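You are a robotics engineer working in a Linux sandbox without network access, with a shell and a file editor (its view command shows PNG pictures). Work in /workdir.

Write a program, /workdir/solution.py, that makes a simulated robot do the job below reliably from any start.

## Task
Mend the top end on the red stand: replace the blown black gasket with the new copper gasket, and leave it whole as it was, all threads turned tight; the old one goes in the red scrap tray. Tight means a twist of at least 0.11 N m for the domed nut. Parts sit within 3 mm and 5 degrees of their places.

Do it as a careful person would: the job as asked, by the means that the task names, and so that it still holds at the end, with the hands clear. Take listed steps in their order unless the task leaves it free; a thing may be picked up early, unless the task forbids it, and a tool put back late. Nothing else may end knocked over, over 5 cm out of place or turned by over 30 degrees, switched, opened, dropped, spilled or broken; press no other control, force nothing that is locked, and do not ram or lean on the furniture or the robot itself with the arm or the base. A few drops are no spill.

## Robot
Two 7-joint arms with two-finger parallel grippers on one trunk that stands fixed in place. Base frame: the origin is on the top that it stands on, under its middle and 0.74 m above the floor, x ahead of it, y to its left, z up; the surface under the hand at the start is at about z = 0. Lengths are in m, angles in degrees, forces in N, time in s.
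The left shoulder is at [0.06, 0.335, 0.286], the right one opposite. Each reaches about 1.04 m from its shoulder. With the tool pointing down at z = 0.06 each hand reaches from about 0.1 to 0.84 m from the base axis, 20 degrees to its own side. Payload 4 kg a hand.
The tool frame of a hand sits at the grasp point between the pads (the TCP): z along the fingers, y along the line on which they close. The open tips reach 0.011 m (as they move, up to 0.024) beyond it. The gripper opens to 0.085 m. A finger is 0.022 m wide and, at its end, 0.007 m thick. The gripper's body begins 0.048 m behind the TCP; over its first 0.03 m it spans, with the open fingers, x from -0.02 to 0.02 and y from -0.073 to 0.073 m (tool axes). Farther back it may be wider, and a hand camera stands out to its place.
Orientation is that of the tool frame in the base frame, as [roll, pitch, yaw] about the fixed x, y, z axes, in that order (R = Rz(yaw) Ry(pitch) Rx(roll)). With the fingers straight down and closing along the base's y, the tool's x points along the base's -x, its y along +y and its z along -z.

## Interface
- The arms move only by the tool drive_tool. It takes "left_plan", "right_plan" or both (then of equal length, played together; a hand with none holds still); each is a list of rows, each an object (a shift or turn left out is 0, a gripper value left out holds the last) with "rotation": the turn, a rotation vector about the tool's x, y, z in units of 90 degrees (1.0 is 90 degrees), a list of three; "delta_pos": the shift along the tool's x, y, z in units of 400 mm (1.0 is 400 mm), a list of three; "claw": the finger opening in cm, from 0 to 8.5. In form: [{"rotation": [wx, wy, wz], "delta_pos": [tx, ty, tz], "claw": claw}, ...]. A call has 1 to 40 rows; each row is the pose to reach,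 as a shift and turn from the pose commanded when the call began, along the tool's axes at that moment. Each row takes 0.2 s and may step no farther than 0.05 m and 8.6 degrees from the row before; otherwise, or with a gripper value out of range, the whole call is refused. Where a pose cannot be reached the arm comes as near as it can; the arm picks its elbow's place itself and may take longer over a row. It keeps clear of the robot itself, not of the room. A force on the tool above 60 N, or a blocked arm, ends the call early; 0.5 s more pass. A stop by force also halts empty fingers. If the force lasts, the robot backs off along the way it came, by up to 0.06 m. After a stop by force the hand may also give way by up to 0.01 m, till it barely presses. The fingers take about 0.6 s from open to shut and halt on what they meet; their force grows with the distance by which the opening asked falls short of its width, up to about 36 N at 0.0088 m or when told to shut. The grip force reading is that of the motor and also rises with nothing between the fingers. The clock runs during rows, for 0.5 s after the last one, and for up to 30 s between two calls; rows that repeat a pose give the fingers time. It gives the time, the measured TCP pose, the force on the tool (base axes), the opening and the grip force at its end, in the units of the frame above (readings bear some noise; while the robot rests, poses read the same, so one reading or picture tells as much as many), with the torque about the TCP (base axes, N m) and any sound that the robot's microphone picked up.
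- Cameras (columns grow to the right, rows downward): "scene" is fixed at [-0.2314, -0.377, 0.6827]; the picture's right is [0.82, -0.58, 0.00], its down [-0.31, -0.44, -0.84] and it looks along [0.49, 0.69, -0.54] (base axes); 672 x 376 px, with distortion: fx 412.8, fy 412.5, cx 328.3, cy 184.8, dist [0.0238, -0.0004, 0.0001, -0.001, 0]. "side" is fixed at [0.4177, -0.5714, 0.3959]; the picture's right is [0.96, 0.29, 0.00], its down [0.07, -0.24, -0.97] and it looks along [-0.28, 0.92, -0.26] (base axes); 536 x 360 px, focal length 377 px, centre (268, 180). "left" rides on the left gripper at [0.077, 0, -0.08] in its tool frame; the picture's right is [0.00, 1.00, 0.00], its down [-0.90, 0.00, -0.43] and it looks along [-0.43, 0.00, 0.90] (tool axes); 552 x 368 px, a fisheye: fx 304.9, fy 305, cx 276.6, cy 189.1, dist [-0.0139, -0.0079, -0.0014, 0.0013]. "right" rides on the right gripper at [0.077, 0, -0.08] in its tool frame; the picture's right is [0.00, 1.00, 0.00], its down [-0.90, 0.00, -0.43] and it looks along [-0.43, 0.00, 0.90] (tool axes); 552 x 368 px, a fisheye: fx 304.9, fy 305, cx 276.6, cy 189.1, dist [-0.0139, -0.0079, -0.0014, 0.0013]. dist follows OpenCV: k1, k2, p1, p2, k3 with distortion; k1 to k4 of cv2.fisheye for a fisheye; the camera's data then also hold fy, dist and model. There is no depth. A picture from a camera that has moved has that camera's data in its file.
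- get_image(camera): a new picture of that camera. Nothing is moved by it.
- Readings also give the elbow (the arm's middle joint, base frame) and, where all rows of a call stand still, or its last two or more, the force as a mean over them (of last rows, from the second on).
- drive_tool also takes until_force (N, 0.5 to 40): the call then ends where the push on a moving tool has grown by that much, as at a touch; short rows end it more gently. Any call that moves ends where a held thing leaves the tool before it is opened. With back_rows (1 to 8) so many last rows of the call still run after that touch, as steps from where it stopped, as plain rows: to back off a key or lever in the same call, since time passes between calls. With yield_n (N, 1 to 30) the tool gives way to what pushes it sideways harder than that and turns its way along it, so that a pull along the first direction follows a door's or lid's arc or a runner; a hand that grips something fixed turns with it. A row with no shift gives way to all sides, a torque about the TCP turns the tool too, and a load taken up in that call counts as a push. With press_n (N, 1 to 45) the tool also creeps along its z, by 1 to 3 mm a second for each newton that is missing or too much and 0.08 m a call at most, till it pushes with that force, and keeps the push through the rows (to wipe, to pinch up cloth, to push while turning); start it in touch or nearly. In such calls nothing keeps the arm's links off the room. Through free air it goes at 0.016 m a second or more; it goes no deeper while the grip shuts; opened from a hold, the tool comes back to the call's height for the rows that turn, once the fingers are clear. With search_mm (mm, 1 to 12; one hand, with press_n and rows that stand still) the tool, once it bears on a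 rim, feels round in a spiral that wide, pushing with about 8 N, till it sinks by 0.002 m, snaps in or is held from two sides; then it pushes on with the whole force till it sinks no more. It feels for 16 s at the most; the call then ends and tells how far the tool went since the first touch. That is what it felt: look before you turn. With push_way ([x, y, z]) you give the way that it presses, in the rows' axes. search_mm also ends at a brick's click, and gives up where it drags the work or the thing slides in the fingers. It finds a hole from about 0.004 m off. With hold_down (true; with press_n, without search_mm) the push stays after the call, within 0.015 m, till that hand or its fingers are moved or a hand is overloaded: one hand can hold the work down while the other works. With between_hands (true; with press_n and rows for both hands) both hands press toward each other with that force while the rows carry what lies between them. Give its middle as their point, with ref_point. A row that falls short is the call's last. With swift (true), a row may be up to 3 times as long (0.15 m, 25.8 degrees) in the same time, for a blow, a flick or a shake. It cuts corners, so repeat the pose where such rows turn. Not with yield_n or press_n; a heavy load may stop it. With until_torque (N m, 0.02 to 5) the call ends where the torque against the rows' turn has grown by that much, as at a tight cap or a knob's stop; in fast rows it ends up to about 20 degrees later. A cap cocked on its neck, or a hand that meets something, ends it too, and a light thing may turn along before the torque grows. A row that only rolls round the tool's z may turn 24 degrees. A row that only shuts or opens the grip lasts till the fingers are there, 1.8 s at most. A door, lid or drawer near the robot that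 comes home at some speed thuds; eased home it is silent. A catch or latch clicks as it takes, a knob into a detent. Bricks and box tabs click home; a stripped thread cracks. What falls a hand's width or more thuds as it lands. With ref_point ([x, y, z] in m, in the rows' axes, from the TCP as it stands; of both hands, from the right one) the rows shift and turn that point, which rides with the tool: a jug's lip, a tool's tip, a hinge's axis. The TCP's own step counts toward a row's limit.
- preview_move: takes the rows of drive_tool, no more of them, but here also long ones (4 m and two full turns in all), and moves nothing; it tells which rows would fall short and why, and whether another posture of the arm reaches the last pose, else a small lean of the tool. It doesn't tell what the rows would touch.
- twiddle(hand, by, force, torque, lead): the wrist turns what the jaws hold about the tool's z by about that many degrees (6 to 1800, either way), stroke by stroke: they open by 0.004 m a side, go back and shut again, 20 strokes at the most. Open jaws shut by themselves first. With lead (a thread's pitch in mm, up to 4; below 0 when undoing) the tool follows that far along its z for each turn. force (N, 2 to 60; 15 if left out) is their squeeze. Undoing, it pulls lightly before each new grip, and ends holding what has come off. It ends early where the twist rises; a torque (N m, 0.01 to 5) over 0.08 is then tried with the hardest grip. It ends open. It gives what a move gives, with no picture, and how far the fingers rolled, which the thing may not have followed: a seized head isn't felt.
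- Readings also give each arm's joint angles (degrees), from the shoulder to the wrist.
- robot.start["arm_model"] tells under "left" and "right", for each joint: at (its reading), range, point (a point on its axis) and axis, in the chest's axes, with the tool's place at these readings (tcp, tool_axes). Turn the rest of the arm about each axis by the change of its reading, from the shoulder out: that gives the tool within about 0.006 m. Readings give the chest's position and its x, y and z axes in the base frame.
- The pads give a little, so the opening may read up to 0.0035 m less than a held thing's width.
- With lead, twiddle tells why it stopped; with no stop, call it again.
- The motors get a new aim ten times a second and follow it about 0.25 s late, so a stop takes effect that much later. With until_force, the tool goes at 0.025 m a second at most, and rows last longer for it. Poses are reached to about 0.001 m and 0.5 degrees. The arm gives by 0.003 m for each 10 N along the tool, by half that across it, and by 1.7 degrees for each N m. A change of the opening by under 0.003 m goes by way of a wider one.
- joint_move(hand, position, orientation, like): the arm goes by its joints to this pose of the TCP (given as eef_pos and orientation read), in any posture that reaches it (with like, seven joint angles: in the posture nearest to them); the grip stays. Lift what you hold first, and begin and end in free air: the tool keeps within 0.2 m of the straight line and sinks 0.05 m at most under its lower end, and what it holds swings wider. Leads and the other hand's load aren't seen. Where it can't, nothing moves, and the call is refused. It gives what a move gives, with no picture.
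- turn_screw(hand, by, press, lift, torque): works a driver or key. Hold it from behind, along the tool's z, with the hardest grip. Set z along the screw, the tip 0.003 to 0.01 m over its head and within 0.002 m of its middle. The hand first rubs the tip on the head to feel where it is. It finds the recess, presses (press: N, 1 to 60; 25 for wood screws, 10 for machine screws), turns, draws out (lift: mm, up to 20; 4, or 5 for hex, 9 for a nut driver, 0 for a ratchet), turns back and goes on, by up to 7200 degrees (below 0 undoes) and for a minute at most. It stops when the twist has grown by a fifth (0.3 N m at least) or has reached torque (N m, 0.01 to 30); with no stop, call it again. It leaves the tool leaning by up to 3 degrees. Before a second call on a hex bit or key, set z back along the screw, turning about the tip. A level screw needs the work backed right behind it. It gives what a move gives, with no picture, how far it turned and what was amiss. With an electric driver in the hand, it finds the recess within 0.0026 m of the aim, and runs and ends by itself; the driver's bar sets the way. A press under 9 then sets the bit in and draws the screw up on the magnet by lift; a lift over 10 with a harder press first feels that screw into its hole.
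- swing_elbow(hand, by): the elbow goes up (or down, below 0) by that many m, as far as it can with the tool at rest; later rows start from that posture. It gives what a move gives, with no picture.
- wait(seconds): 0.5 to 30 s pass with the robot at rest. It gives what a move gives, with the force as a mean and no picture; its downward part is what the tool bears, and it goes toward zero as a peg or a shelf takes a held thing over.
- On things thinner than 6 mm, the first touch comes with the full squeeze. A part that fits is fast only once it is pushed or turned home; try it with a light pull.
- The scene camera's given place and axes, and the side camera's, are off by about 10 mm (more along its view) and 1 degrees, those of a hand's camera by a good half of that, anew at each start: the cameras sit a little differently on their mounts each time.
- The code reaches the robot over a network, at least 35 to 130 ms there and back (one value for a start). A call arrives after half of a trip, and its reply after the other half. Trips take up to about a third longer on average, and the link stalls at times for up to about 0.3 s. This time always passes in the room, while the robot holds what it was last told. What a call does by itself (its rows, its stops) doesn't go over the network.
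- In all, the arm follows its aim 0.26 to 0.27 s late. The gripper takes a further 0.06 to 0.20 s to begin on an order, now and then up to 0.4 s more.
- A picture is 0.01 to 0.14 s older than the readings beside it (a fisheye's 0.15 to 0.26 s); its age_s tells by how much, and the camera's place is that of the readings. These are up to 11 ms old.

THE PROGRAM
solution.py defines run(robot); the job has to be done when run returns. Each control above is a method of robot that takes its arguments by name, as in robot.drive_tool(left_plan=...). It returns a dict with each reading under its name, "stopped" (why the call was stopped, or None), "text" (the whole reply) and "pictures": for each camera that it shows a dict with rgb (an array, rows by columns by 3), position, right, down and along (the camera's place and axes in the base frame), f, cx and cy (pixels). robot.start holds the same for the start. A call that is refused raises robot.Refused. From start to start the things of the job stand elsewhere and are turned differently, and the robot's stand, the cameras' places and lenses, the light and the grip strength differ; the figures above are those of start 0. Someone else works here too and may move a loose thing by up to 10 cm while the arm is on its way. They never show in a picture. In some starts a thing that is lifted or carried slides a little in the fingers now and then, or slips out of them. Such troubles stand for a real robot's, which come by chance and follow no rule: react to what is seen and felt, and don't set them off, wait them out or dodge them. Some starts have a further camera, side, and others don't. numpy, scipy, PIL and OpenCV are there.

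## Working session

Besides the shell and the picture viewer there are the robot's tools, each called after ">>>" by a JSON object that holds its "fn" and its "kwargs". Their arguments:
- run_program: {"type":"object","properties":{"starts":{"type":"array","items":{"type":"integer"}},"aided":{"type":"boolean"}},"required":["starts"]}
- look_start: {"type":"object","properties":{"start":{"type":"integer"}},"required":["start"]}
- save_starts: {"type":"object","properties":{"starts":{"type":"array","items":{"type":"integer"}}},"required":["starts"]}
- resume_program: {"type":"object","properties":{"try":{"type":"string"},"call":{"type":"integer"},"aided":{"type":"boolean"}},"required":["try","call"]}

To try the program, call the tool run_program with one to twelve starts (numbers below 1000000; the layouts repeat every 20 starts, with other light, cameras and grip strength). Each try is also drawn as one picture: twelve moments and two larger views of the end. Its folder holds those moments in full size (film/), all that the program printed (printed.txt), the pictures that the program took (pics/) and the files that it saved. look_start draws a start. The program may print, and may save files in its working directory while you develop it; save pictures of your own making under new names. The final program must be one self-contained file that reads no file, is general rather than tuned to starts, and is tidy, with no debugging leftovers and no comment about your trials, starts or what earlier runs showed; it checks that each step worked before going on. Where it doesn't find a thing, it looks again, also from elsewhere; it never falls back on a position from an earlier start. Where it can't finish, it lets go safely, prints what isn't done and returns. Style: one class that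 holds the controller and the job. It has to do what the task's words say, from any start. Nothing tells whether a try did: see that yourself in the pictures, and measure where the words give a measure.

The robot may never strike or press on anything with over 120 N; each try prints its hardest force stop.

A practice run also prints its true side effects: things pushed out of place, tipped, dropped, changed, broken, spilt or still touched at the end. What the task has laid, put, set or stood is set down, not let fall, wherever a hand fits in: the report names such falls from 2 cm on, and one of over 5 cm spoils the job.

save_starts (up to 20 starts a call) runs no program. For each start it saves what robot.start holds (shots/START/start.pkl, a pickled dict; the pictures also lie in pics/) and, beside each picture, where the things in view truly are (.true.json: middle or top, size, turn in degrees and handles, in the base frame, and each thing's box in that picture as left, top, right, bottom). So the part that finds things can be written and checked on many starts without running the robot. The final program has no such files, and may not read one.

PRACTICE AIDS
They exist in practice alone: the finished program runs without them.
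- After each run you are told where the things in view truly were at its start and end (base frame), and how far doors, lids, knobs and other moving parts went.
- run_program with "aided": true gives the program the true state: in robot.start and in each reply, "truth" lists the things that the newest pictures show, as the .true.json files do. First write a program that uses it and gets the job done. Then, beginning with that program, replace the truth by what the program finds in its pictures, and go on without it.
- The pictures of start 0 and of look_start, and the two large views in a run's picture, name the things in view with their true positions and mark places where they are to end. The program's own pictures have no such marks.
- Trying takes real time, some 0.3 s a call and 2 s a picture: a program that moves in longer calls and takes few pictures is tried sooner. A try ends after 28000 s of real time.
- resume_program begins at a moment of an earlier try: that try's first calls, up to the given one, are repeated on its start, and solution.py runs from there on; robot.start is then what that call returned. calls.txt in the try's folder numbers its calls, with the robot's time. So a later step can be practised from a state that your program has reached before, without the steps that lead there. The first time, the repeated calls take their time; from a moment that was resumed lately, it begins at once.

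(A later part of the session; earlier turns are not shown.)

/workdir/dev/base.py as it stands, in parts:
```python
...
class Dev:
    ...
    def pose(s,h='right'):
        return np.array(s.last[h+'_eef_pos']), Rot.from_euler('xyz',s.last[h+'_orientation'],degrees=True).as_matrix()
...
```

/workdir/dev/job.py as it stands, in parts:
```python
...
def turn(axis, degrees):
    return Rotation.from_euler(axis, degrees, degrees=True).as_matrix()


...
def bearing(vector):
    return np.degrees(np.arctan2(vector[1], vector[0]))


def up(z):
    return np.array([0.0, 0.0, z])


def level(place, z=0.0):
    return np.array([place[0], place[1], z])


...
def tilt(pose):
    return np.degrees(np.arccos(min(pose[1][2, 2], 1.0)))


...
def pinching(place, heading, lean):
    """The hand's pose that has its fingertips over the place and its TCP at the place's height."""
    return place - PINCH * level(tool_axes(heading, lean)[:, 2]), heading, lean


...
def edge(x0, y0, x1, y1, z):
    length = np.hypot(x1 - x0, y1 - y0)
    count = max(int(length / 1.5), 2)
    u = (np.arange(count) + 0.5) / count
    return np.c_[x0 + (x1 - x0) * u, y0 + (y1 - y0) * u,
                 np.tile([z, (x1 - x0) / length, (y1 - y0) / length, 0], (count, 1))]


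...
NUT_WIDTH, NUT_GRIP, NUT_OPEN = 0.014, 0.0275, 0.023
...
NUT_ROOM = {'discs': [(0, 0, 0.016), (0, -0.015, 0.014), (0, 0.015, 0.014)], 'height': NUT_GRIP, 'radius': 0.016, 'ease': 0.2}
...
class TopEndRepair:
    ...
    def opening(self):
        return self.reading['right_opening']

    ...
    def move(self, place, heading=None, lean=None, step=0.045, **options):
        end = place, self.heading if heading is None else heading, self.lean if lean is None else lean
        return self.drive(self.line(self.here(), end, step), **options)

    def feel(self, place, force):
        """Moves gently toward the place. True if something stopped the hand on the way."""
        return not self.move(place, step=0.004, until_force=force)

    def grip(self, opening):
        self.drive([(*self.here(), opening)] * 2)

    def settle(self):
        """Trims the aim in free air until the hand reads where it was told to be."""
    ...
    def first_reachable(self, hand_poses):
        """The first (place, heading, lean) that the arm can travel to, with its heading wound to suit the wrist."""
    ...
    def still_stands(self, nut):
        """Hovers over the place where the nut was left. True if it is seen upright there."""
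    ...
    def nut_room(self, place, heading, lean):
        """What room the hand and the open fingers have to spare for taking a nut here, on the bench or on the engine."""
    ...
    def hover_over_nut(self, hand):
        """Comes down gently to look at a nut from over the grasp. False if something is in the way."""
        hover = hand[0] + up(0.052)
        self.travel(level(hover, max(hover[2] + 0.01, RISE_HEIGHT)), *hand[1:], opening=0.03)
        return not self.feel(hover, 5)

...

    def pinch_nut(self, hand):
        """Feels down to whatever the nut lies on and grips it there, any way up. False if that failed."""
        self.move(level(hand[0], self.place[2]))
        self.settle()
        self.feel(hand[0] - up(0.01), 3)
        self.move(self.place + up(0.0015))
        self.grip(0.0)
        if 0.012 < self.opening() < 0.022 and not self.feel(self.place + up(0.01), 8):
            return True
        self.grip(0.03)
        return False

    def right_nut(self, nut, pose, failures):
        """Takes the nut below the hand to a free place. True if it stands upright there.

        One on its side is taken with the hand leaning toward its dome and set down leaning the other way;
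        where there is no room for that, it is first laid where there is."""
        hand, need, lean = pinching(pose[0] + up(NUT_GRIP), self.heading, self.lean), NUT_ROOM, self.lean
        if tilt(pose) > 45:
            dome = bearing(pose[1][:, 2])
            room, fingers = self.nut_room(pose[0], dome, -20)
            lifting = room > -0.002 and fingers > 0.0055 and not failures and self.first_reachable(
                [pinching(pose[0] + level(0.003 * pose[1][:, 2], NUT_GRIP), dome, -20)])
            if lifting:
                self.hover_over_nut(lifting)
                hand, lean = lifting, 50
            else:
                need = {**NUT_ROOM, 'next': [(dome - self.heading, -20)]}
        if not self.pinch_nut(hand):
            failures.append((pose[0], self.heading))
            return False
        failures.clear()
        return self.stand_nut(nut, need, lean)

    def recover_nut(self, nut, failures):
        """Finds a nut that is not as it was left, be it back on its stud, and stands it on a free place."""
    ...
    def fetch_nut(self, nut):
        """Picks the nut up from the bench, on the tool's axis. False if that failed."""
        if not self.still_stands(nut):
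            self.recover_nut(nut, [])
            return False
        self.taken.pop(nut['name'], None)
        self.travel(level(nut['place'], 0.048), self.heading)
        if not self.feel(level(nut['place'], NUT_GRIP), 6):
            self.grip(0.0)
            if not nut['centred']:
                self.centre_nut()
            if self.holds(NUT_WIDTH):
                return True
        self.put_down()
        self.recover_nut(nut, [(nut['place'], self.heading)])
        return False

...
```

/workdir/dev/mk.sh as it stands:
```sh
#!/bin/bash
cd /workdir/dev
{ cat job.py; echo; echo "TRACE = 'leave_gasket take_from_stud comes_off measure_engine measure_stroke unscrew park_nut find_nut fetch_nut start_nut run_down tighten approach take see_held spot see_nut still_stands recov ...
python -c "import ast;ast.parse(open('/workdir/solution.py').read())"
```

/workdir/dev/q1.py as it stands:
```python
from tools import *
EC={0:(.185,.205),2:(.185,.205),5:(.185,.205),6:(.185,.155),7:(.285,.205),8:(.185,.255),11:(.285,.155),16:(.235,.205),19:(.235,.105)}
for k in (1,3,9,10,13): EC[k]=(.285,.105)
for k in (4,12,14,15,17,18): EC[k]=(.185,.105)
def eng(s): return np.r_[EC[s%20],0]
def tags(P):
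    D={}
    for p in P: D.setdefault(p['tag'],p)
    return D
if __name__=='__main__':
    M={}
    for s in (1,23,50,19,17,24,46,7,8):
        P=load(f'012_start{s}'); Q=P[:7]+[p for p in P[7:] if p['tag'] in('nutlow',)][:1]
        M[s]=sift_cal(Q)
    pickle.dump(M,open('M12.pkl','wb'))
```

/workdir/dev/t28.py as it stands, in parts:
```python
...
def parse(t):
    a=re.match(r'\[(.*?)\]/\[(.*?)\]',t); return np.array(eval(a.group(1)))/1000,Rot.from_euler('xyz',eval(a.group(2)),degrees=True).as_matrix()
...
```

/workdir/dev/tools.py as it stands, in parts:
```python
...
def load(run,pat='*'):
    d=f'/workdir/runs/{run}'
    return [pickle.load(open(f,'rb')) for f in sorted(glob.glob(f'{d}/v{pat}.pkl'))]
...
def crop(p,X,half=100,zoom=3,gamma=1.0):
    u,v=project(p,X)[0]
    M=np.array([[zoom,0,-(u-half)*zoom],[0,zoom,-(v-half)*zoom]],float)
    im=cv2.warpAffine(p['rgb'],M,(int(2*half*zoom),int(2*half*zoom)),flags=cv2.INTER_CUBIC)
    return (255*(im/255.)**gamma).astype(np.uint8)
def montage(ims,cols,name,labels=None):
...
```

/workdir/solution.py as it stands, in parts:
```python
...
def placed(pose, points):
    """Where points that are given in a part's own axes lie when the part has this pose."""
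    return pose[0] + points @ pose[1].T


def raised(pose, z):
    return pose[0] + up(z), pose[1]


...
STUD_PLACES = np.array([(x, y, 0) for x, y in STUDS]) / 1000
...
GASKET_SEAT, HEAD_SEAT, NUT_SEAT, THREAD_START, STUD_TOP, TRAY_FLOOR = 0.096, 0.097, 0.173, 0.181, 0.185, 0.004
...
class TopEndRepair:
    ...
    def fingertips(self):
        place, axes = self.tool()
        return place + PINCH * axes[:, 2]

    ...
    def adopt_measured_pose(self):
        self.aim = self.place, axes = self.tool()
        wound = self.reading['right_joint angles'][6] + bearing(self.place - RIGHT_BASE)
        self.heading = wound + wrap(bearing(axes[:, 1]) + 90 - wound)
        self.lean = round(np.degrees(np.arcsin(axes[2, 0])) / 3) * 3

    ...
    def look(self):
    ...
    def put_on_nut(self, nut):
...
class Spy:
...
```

View /workdir/runs/039_start194/film.png

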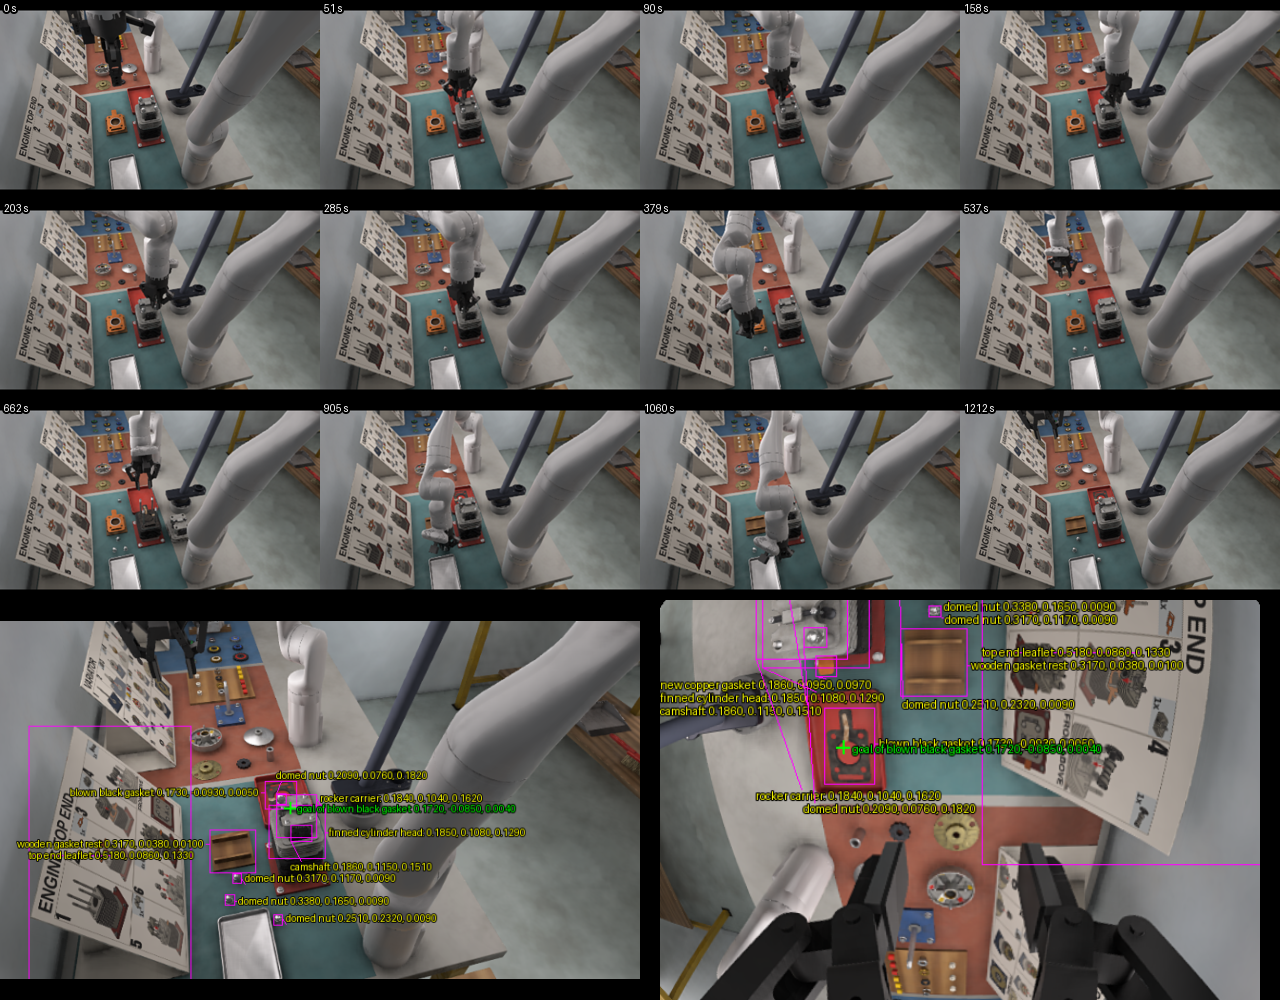

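```bash
cd /workdir; sed -n '415,429p;443,457p;470,483p;536,546p' runs/039_start194/log.txt | cut -c1-200
```

```text
#432 943.9 travel<hover_over_nut n22 [255.3,230.7,149.2] h15.1 F[-0.3,-0.4,-0.8] M[0.0,0.0,0.04] o30.0 g0.1    J[66.8,46.3,-7.8,66.3,6.0,67.6,-59.4]
#433 944.7 settle<travel n1 [255.1,230.9,149.9] h15.1 F[-0.2,0.0,0.0] M[-0.01,0.02,0.01] o30.0 g0.0    J[66.8,46.2,-7.8,66.3,6.0,67.6,-59.5]
#434 949.1 feel<hover_over_nut n19 [255.6,230.5,79.4] h15.1 F[-0.1,0.3,-0.9] M[-0.01,-0.01,0.01] o30.0 g0.1 {'until_force': 5}   J[67.0,50.9,-7.2,70.8,6.4,58.5,-59.8]
  = hover_over_nut(([254.9,230.7,27.5] 15.000 0)) -> True 
   PIC 50 recover_nut.find_nut
  = see_nut([254.9,230.7,0.0] 0.400 .) -> [249.7,233.4,0.0]/[0.0,0.0,30.0] 
  = find_nut(nut 2 ()) -> [249.7,233.4,0.0]/[0.0,0.0,30.0] 
#436 950.4 pinch_nut<right_nut n2 [249.9,233.4,80.2] h15.1 F[0.4,0.6,0.0] M[0.0,0.01,0.0] o30.0 g0.1    J[67.6,50.9,-7.2,70.6,6.4,58.6,-60.4]
#437 951.2 settle<pinch_nut n1 [249.6,233.5,78.9] h15.1 F[-0.4,-0.3,0.0] M[0.01,0.01,-0.01] o30.0 g0.1    J[68.1,51.3,-6.8,70.0,6.7,59.4,-60.7]
#438 952.0 settle<pinch_nut n1 [249.9,233.4,78.9] h15.1 F[0.2,-0.4,-0.5] M[-0.01,0.01,0.01] o30.0 g0.1    J[67.7,51.3,-7.2,69.9,6.4,59.4,-60.4]
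#439 955.1 feel<pinch_nut n17 [249.8,234.2,39.5] h15.1 F[0.8,-0.9,1.0] M[0.0,-0.02,-0.01] o30.0 g0.4 {'until_force': 3} STOP stopped in row 12 (right hand): the force on the tool changed by as much as
#440 955.9 pinch_nut<right_nut n1 [251.0,233.8,40.5] h15.1 F[-0.2,-0.1,0.9] M[0.02,0.0,-0.02] o30.0 g0.0    J[67.7,54.2,-6.7,71.7,6.6,54.3,-60.5]
#441 957.5 grip<pinch_nut n2 [251.1,233.7,41.4] h15.1 F[0.3,-0.4,1.9] M[-0.01,-0.02,0.02] o0.1 g28.1    J[67.7,54.1,-6.7,71.7,6.6,54.4,-60.5]
#442 958.9 grip<pinch_nut n2 [250.7,233.7,40.9] h15.1 F[0.0,-0.8,-0.9] M[-0.01,0.04,-0.03] o29.9 g0.0    J[67.7,54.2,-6.7,71.8,6.6,54.3,-60.5]
  = pinch_nut(([249.7,233.4,27.5] 15.000 0)) -> False 
#470 994.8 settle<travel n1 [247.8,235.5,149.8] h-30.0 F[0.2,-0.1,-0.1] M[-0.01,-0.01,0.01] o30.0 g0.0    J[70.0,46.3,-2.9,65.7,2.1,67.9,-102.8]
#471 995.6 settle<travel n1 [247.8,235.6,149.9] h-30.0 F[-0.2,-0.4,0.4] M[0.02,0.02,0.0] o30.0 g0.2    J[70.5,46.7,-2.6,65.0,2.5,68.8,-103.1]
#472 1000.0 feel<hover_over_nut n19 [248.3,234.6,79.6] h-30.0 F[0.4,0.5,-0.9] M[0.01,0.01,0.01] o30.0 g0.1 {'until_force': 5}   J[70.5,51.1,-2.2,69.7,2.4,59.6,-103.1]
  = hover_over_nut(([247.9,234.7,27.5] -30.000 0)) -> True 
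   PIC 57 recover_nut.find_nut
  = see_nut([247.9,234.7,0.0] 0.400 .) -> [250.0,233.5,0.0]/[0.0,0.0,30.0] 
  = find_nut(nut 2 (([249.7,233.4,0.0] 15.000))) -> [250.0,233.5,0.0]/[0.0,0.0,30.0] 
#474 1001.3 pinch_nut<right_nut n2 [250.5,233.9,78.9] h-30.0 F[0.0,0.8,-0.8] M[0.01,-0.04,0.01] o30.0 g0.0    J[70.3,51.2,-2.2,69.7,2.4,59.5,-102.9]
#475 1002.1 settle<pinch_nut n1 [249.5,234.1,80.1] h-30.0 F[0.3,-0.1,0.3] M[-0.01,-0.02,0.03] o30.0 g0.1    J[69.9,50.8,-2.6,70.4,2.1,58.7,-102.6]
#476 1003.0 settle<pinch_nut n1 [250.4,232.7,79.9] h-30.0 F[-1.4,-0.4,-0.1] M[0.0,0.04,-0.01] o30.0 g0.0    J[69.8,50.7,-2.6,70.7,2.1,58.6,-102.5]
#477 1006.0 feel<pinch_nut n17 [250.2,232.4,39.5] h-30.0 F[-0.6,-0.7,0.3] M[-0.01,-0.01,0.03] o29.6 g0.0 {'until_force': 3} STOP stopped in row 12 (right hand): the force on the tool changed by as muc
#478 1006.8 pinch_nut<right_nut n1 [250.4,232.6,41.1] h-30.0 F[0.2,0.0,1.4] M[0.0,0.03,-0.04] o29.8 g0.2    J[70.0,53.7,-2.2,72.3,2.0,53.9,-102.4]
#479 1008.2 grip<pinch_nut n2 [250.5,232.6,41.6] h-30.0 F[0.0,-0.3,0.6] M[0.0,0.02,0.01] o0.1 g30.2    J[70.0,53.7,-2.2,72.3,2.0,53.9,-102.4]
#480 1009.6 grip<pinch_nut n2 [250.4,232.3,41.2] h-30.0 F[0.7,0.1,0.2] M[0.01,0.0,0.03] o30.0 g0.1    J[70.0,53.7,-2.2,72.4,2.0,53.9,-102.4]
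  = pinch_nut(([250.0,233.5,27.5] -30.000 0)) -> False 
#507 1047.6 travel<hover_over_nut n26 [255.5,228.9,150.3] h45.0 F[-1.4,-0.1,0.3] M[0.0,0.0,0.04] o29.8 g0.1    J[61.3,47.4,-20.0,66.3,16.0,68.7,-36.0]
#508 1048.4 settle<travel n1 [254.9,230.8,149.8] h45.0 F[0.0,0.0,-0.7] M[0.02,0.0,0.01] o29.8 g0.0    J[61.1,47.7,-20.2,65.8,15.7,68.8,-35.7]
#509 1052.8 feel<hover_over_nut n19 [254.6,231.3,80.0] h45.0 F[-0.3,0.4,-0.2] M[0.03,-0.01,-0.03] o29.8 g0.0 {'until_force': 5}   J[60.9,52.5,-20.1,70.2,18.0,60.2,-37.5]
  = hover_over_nut(([254.9,230.7,27.5] 45.000 0)) -> True 
   PIC 64 recover_nut.find_nut
  = see_nut([254.9,230.7,0.0] 0.400 .) -> [250.3,233.2,0.0]/[0.0,0.0,30.0] 
  = find_nut(nut 2 (([249.7,233.4,0.0] 15.000) ([250.0,233.5,0.0] -30.000))) -> [250.3,233.2,0.0]/[0.0,0.0,30.0] 
#511 1054.1 pinch_nut<right_nut n2 [249.6,233.7,79.1] h45.0 F[-0.3,-0.1,0.1] M[-0.03,-0.01,-0.04] o29.8 g0.2    J[61.4,52.7,-20.0,70.0,18.0,60.1,-38.0]
#512 1054.9 settle<pinch_nut n1 [249.7,233.7,79.3] h45.0 F[-0.3,-0.2,0.0] M[-0.01,-0.03,-0.02] o29.8 g0.0    J[61.4,52.7,-20.0,70.1,18.0,60.1,-38.0]
#513 1057.9 feel<pinch_nut n17 [250.4,233.7,39.5] h45.0 F[-0.1,0.1,-0.4] M[-0.05,0.01,0.0] o29.8 g0.1 {'until_force': 3} STOP stopped in row 12 (right hand): the force on the tool changed by as much a
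#514 1058.7 pinch_nut<right_nut n1 [250.2,233.3,40.2] h45.0 F[0.4,0.2,0.2] M[-0.04,0.0,0.03] o29.8 g0.1    J[61.8,55.7,-19.0,71.5,18.7,55.6,-38.5]
#515 1060.3 grip<pinch_nut n2 [250.3,233.7,41.5] h45.0 F[-0.5,0.6,0.0] M[0.0,0.01,-0.02] o0.1 g27.6    J[61.8,55.9,-19.0,70.8,18.6,56.7,-38.3]
#516 1061.5 grip<pinch_nut n2 [250.6,233.8,40.6] h45.0 F[0.1,0.5,-0.4] M[0.03,0.0,-0.01] o30.2 g0.0    J[61.9,56.0,-19.0,70.8,18.6,56.6,-38.4]
  = pinch_nut(([250.3,233.2,27.5] 45.000 0)) -> False 
  = park_nut RAISED RuntimeError('nut 2 is nowhere to be seen')
#593 1169.6 grip<release n2 [162.6,133.3,209.9] h-132.5 F[0.0,-1.1,-0.9] M[0.0,0.0,-0.03] o26.1 g0.0    J[38.4,53.7,-82.2,87.3,53.2,85.6,105.9]
#594 1171.2 put_down<attempt n5 [163.5,133.5,260.0] h-132.5 F[0.3,0.1,-0.2] M[-0.02,-0.01,0.01] o26.1 g0.1    J[38.7,50.1,-84.0,81.6,49.8,91.1,109.1]
  = put_down() -> None 
#595 1172.0 go_home<attempt n1 [163.5,133.4,259.7] h-132.5 F[-0.3,0.0,0.1] M[0.01,-0.01,0.0] o26.1 g0.1    J[38.7,50.1,-84.0,81.6,49.8,91.1,109.1]
#596 1174.1 go_home<attempt n7 [221.6,85.9,420.5] h-132.5 F[-0.6,0.1,0.0] M[-0.02,0.01,-0.02] o26.1 g0.0    J[32.8,37.3,-83.4,61.1,39.6,109.1,127.9]
#597 1179.1 go_home<attempt n0 [359.9,-30.0,419.2] h90.1 F[0.3,-0.4,0.6] M[0.03,-0.02,0.0] o26.1 g0.1 {'hand': 'right'}   J[42.6,15.7,-3.2,67.5,0.8,97.0,44.5]
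#600 1184.3 travel<still_stands n19 [243.9,165.2,98.4] h60.1 F[0.3,3.5,28.4] M[-0.3,1.2,0.16] o34.4 g4.9    J[66.7,41.6,-2.9,86.4,0.2,51.7,-8.9]
#602 1185.9 travel<still_stands n20 [247.3,159.3,127.6] h58.8 F[0.6,-0.6,-0.6] M[0.0,-0.01,-0.01] o29.5 g0.2  STOP stopped in row 5 (right hand): the force on the tool passed its limit at 60 N (the re
  = still_stands RAISED RuntimeError('stopped in row 5 (right hand): the force on the tool passed its limit at 60 N (the readings are from after the stop); the commanded pose is now the measured one')
  = fetch_nut RAISED RuntimeError('stopped in row 5 (right hand): the force on the tool passed its limit at 60 N (the readings are from after the stop); the commanded pose is now the measured one')
```

```bash
cd /workdir/dev; cat > w5.py <<'E'
from t0 import *
P=load('039_start194')
X=np.array([0.251,0.232,0.007])
ims=[crop(P[i],X,60,4,0.7) for i in (50,57,64)]
X=np.array([0.317,0.117,0.007])
ims+=[crop(P[i],X,60,4,0.7) for i in (71,78,45)]
montage(ims,3,'n194',[50,57,64,71,78,45])
E
python w5.py
```

```text
(no output)
```

View /workdir/pics/n194.png

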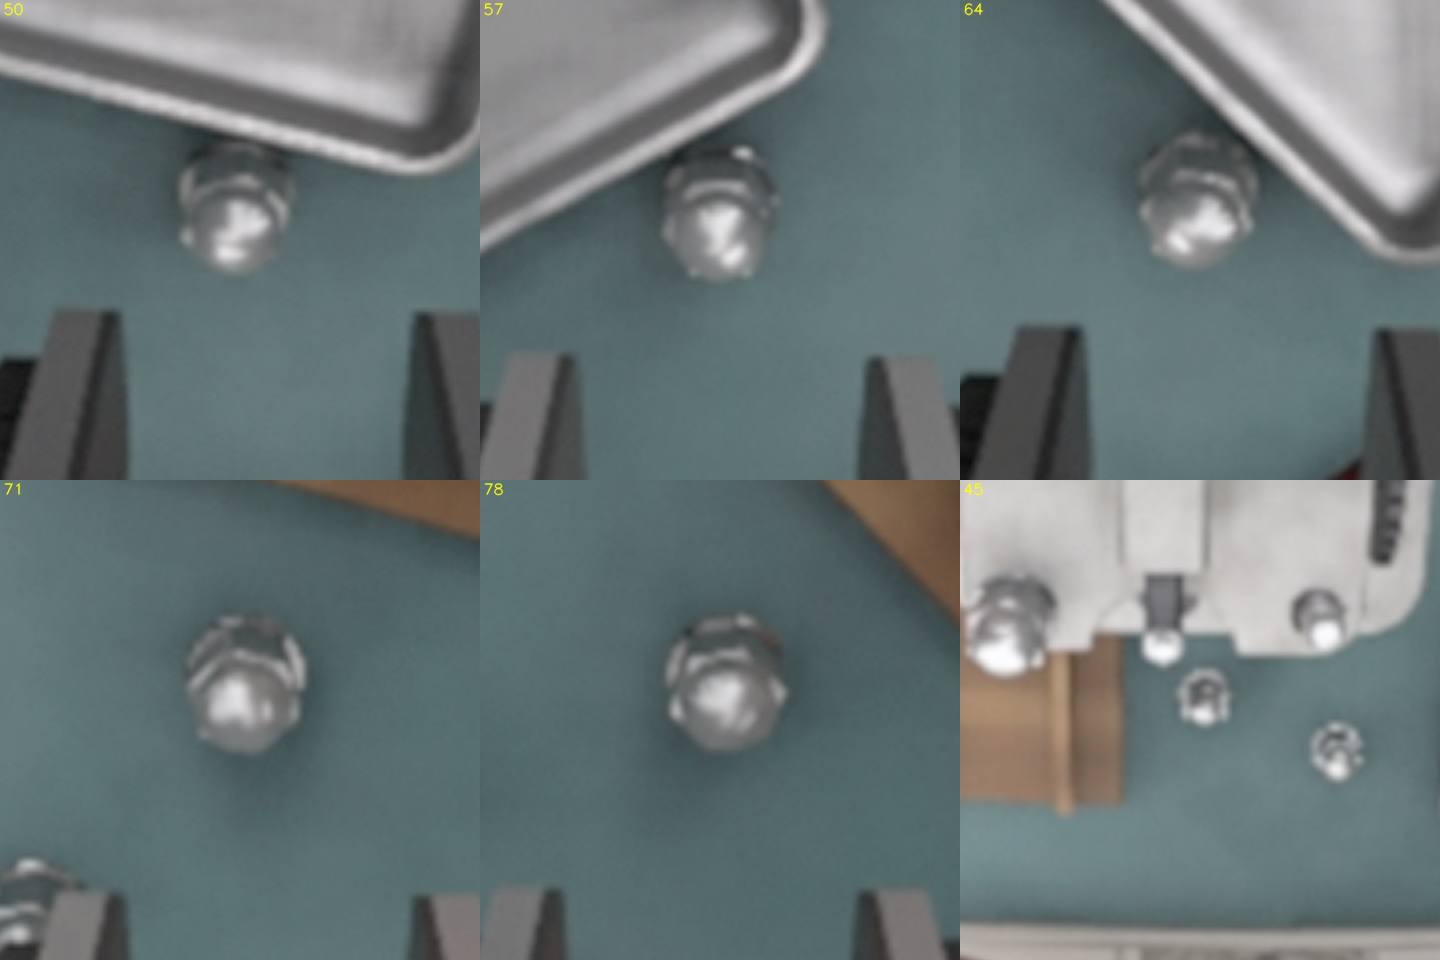

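```bash
cd /workdir/dev; cat > p20.py <<'E'
s=open('job.py').read()
def rep(a,b):
    global s
    assert s.count(a)==1,(s.count(a),a)
    s=s.replace(a,b)
a=s.index('    def pinch_nut(self, hand):'); b=s.index('    def right_nut(')
s=s[:a]+'''    def pinch_nut(self, place):
        """Feels down to whatever the nut below the hand lies on and grips it there, any way up. False if that failed.

        If a finger lands on something beside the nut, the hand tries again with the nut near the fingers' edge."""
        hover, heading, lean = self.place[2], self.heading, self.lean
        middle, *beside = [(place + turn('z', heading + turned) @ (shift, 0, 0), heading + turned, lean)
                           for shift, turned in ((0, 0), *itertools.product((-0.0065, 0.0065), (0, -15, 15)))]
        beside = [way for way in beside if self.nut_room(*way)[0] >= min(self.nut_room(*middle)[0], 0)]
        for spot, *way in [middle, *sorted(beside, key=lambda way: -self.nut_room(*way)[1])[:3]]:
            hand = pinching(spot + up(NUT_GRIP), *way)
            self.move(level(hand[0], hover), *way)
            self.settle()
            self.feel(hand[0] - up(0.01), 3)
            self.move(self.place + up(0.0015))
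            self.grip(0.0)
            if 0.012 < self.opening() < 0.022 and not self.feel(self.place + up(0.01), 8):
                return True
            self.grip(0.03)
            if self.place[2] < hand[0][2] + 0.004:
                break
            self.move(level(self.place, hover))
        return False

'''+s[b:]
rep('''        hand, need, lean = pinching(pose[0] + up(NUT_GRIP), self.heading, self.lean), NUT_ROOM, self.lean
        if tilt(pose) > 45:
            dome = bearing(pose[1][:, 2])
            room, fingers = self.nut_room(pose[0], dome, -20)
            lifting = room > -0.002 and fingers > 0.0055 and not failures and self.first_reachable(
                [pinching(pose[0] + level(0.003 * pose[1][:, 2], NUT_GRIP), dome, -20)])
            if lifting:
                self.hover_over_nut(lifting)
                hand, lean = lifting, 50
            else:
                need = {**NUT_ROOM, 'next': [(dome - self.heading, -20)]}
        if not self.pinch_nut(hand):
            failures.append((pose[0], self.heading))
            return False
''','''        place, need, lean = pose[0], NUT_ROOM, self.lean
        if tilt(pose) > 45:
            dome, neck = bearing(pose[1][:, 2]), pose[0] + level(0.003 * pose[1][:, 2])
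            room, fingers = self.nut_room(pose[0], dome, -20)
            lifting = room > -0.002 and fingers > 0.0055 and not failures and self.first_reachable(
                [pinching(neck + up(NUT_GRIP), dome, -20)])
            if lifting:
                self.hover_over_nut(lifting)
                place, lean = neck, 50
            else:
                need = {**NUT_ROOM, 'next': [(dome - self.heading, -20)]}
        heading = self.heading
        if not self.pinch_nut(place):
            failures.append((pose[0], heading))
            return False
''')
rep('''        if not self.still_stands(nut):
            self.recover_nut(nut, [])
            return False
        self.taken.pop(nut['name'], None)
''','''        if nut['name'] not in self.taken or not self.still_stands(nut):
            self.recover_nut(nut, [])
            return False
        del self.taken[nut['name']]
''')
open('job.py','w').write(s)
E
python p20.py; cat x11.py; grep -n "" ../runs/039_start194/calls.txt | sed -n '403,409p' | cut -c1-200; grep -E "park_nut|set_down\(head|= spot\((old|scrap)" ../runs/039_start194/log.txt | cut -c1-200
```

```text
def run(robot):
    import pickle
    spy = Spy(robot); c = TopEndRepair(spy)
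    c.mount, c.engine, c.poses, c.bench, c.taken = pickle.load(open('/workdir/runs/035_start146/state.pkl', 'rb'))
    c.gasket_seat = raised(c.engine, GASKET_SEAT)
    c.poses['head'] = (np.array([0.3313, 0.154, 0]), turn('z', 9.8))
    try: c.put_on_head(); print('head on')
    except Exception: print(traceback.format_exc()[-700:])
403:403 905.1 s preview_move
404:404 905.2 s preview_move
405:405 909.0 s drive_tool
406:406 909.1 s preview_move
407:407 909.2 s preview_move
408:408 915.6 s drive_tool
409:409 915.7 s get_image
  = spot(scrap tray [185.9,104.7,0.0] 0.030) -> [172.2,-84.5,0.0]/[0.0,0.0,179.8] 
  = park_nut(nut 1) -> None stud=[209.8,75.7,0.0] low=-80.273 high=219.727 place=[282.4,-107.9,0.0] centred=True heading=60.000
  = park_nut(nut 2) -> None stud=[161.9,133.7,0.0] low=-72.390 high=227.610 place=[294.0,170.7,0.0] centred=True heading=60.000
  = park_nut(nut 3) -> None stud=[209.9,133.7,0.0] low=-77.911 high=222.089 place=[339.1,164.7,0.0] centred=True heading=-30.000
  = park_nut(nut 4) -> None stud=[161.8,75.7,0.0] low=-74.093 high=225.907 place=[317.6,115.9,0.0] centred=False heading=90.000
  = set_down(head [185.9,104.7,0.0] dict (89.892) 0 8) -> True 
  = spot(old gasket [185.9,104.7,96.0] 0.030) -> [185.9,105.5,95.5]/[0.0,0.0,0.0] 
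  = spot(scrap tray [172.2,-84.5,0.0] 0.030) -> [170.8,-83.3,0.0]/[0.0,0.0,179.9] 
  = spot(old gasket [172.2,-104.0,9.0] 0.030) -> [173.8,-103.8,2.6]/[0.0,0.0,179.0] 
  = park_nut RAISED RuntimeError('nut 2 is nowhere to be seen')
```

```bash
cd /workdir/dev; cat > x14.py <<'E'

def restore(c, run):
    import pickle, types
    real, reading = c.robot, c.reading
    for i in range(6):
        p = pickle.load(open(f'/workdir/runs/{run}/v00{i}.pkl', 'rb'))
        c.robot = types.SimpleNamespace(get_image=lambda camera, p=p: {'pictures': {'right': p}}); c.reading = p
        c.adopt_measured_pose(); c.overviews.append(c.look())
    c.robot, c.reading = real, reading; c.adopt_measured_pose()
    c.mount, c.engine, c.poses, c.bench, c.taken = pickle.load(open(f'/workdir/runs/{run}/state.pkl', 'rb'))
    c.gasket_seat = raised(c.engine, GASKET_SEAT)
    c.nuts = [{'name': f'nut {n}', 'stud': s} for n, s in enumerate(placed(c.engine, STUD_PLACES), 1)]
def run(robot):
    c = TopEndRepair(Spy(robot)); restore(c, '039_start194'); c.taken.pop('head')
    c.poses['old gasket'] = (np.array([0.1738, -0.1038, 0.003]), turn('z', 179))
    for k, p, h in ((2, (0.3391, 0.1647, 0), -30), (3, (0.3176, 0.1159, 0), 90)):
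        c.nuts[k].update(place=np.array(p), heading=h, centred=False); c.taken[c.nuts[k]['name']] = np.array(p), 0.016
    nut = c.nuts[1]; nut.update(place=level(c.fingertips()), heading=60, centred=False)
    try:
        c.put_on_nut(nut); print('nut on')
    except Exception: print(traceback.format_exc()[-700:])
E
./mk.sh; cat x14.py >> ../solution.py
```

```text
(no output)
```

>>> {"fn": "resume_program", "kwargs": {"try": "039_start194", "call": 405}}

```text
start 194: the program ran to its end; ended at 1099 s after 100 calls; force stops 0; side effects: none; picture: runs/040_start194/film.png
truly, at the start (base frame, m): new copper gasket middle [0.317, 0.022, 0.021], turned -90.0 degrees; finned cylinder head middle [0.184, 0.108, 0.129], turned -90.0 degrees; camshaft middle [0.185, 0.115, 0.151], turned -90.0 degrees; rocker carrier middle [0.185, 0.105, 0.162], turned -90.0 degrees; domed nut middle [0.161, 0.134, 0.182], turned -90.0 degrees; domed nut middle [0.209, 0.134, 0.182], turned -90.0 degrees; domed nut middle [0.161, 0.076, 0.182], turned -90.0 degrees; domed nut middle [0.209, 0.076, 0.182], turned -90.0 degrees; blown black gasket middle [0.185, 0.095, 0.097], turned -90.0 degrees; scrap tray top [0.172, -0.085, 0.004], turned -90.0 degrees; top end leaflet middle [0.518, 0.086, 0.133], turned -90.0 degrees
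truly, at the end (base frame, m): new copper gasket middle [0.186, 0.095, 0.097], turned -90.0 degrees; finned cylinder head middle [0.185, 0.109, 0.129], turned -90.0 degrees; camshaft middle [0.186, 0.115, 0.151], turned -90.0 degrees; rocker carrier middle [0.184, 0.104, 0.162], turned -90.0 degrees; domed nut middle [0.161, 0.134, 0.182], turned 82.0 degrees; domed nut middle [0.338, 0.165, 0.009], turned -90.0 degrees; domed nut middle [0.317, 0.117, 0.009], turned 118.0 degrees; domed nut middle [0.209, 0.076, 0.182], turned 115.0 degrees; blown black gasket middle [0.173, -0.093, 0.005], turned 89.0 degrees; scrap tray top [0.172, -0.085, 0.004], turned -90.0 degrees; wooden gasket rest middle [0.317, 0.038, 0.01], turned -90.0 degrees; steel parts pan middle [0.315, 0.28, 0.008], turned -90.0 degrees; red scrap tray middle [0.172, -0.085, 0.012], turned -90.0 degrees; top end leaflet middle [0.518, 0.086, 0.133], turned -90.0 degrees; beige shorts middle [0.038, 0.611, 0.028], its own corners (two of the hem, then the upper outer ends) [[-0.037, 0.603, 0.001], [0.053, 0.704, 0.002], [0.003, 0.661, 0.023], [0.137, 0.65, 0.001]], the middle of its top edge [0.099, 0.665, 0.017], 20% lying open; long steel sleeve middle [0.175, -0.255, 0.02], turned -90.0 degrees
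nut 2 is not where it should be: looking for it.
nut on
```

```bash
cd /workdir; grep -E "pinch_nut|find_nut\(|still_stands\(|fetch_nut\(|run_down\(|tighten\(" runs/040_start194/log.txt | cut -c1-170 | head -50
```

```text
  = find_nut(nut 2 ()) -> [250.2,233.4,0.0]/[0.0,0.0,45.0] 
#32 951.3 pinch_nut<right_nut n2 [249.9,233.9,79.7] h15.0 F[-0.1,-0.5,0.5] M[0.0,0.03,-0.01] o30.0 g0.1    J[67.5,51.2,-7.6,70.2,6.9,59.0,-60.8]
#33 954.4 feel<pinch_nut n17 [250.5,233.3,39.5] h15.0 F[-0.3,0.1,1.0] M[-0.06,0.02,-0.02] o30.4 g0.2 {'until_force': 3} STOP stopped in row 12 (right hand): the force on 
#34 955.2 pinch_nut<right_nut n1 [249.9,233.5,41.0] h15.0 F[-0.1,-0.2,0.5] M[-0.02,-0.06,0.01] o29.9 g0.1    J[67.7,54.2,-7.1,71.7,7.1,54.5,-61.0]
#35 956.6 grip<pinch_nut n2 [249.6,233.6,41.5] h15.0 F[0.2,0.7,2.3] M[-0.03,-0.02,-0.01] o0.0 g29.1    J[67.7,54.2,-7.1,71.7,7.0,54.5,-61.0]
#36 958.2 grip<pinch_nut n2 [250.2,233.6,40.8] h15.0 F[0.1,0.3,-0.3] M[0.02,-0.01,-0.01] o29.6 g0.1    J[67.7,54.2,-7.1,71.7,7.1,54.5,-60.9]
#37 959.6 pinch_nut<right_nut n4 [250.8,234.3,78.6] h15.0 F[-0.1,0.0,-0.8] M[-0.01,-0.02,-0.01] o29.6 g0.0    J[67.5,51.3,-7.3,70.1,6.6,59.0,-60.6]
#38 960.8 pinch_nut<right_nut n3 [244.0,233.7,79.1] h0.0 F[0.7,-0.6,-0.2] M[-0.01,-0.04,0.01] o29.6 g0.2    J[69.9,50.7,-3.6,70.8,3.1,58.5,-73.8]
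#39 964.7 feel<pinch_nut n17 [243.7,234.4,23.6] h0.1 F[-0.4,0.5,0.7] M[-0.04,0.0,-0.02] o29.6 g0.1 {'until_force': 3} STOP stopped in row 16 (right hand): the force on th
#40 965.5 pinch_nut<right_nut n1 [243.9,234.3,25.1] h0.1 F[-1.0,-0.8,0.0] M[0.0,-0.01,0.03] o29.6 g0.1    J[70.1,55.2,-3.2,72.6,3.2,52.3,-73.8]
#41 966.9 grip<pinch_nut n2 [243.8,234.6,25.8] h0.1 F[-1.3,-0.1,2.0] M[0.0,0.0,0.01] o13.9 g37.7    J[70.2,55.1,-3.2,72.6,3.2,52.4,-73.8]
#42 968.3 feel<pinch_nut n4 [243.6,234.1,33.9] h0.1 F[0.6,-0.1,0.8] M[0.02,-0.01,-0.02] o13.9 g38.3 {'until_force': 8}   J[70.1,54.4,-3.2,72.4,3.1,53.2,-73.8]
  = pinch_nut([250.2,233.4,0.0]) -> True 
  = still_stands(nut 2) -> True stud=[161.9,133.7,0.0] place=[301.2,161.9,0.0] heading=-15.000 centred=False
  = fetch_nut(nut 2) -> False stud=[161.9,133.7,0.0] place=[301.2,161.9,0.0] heading=-15.000 centred=False
  = still_stands(nut 2) -> True stud=[161.9,133.7,0.0] place=[300.9,162.0,0.0] heading=-15.000 centred=False
  = fetch_nut(nut 2) -> True stud=[161.9,133.7,0.0] place=[300.9,162.0,0.0] heading=-15.000 centred=False
  = run_down(nut 2) -> 2160.708 
  = tighten(nut 2) -> 0.253 
```

```bash
cd /workdir/dev; cp job.py job_v11.py; ./mk.sh; cat x13.py >> ../solution.py; python -c "import ast;ast.parse(open('/workdir/solution.py').read())"
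```

```text
(no output)
```

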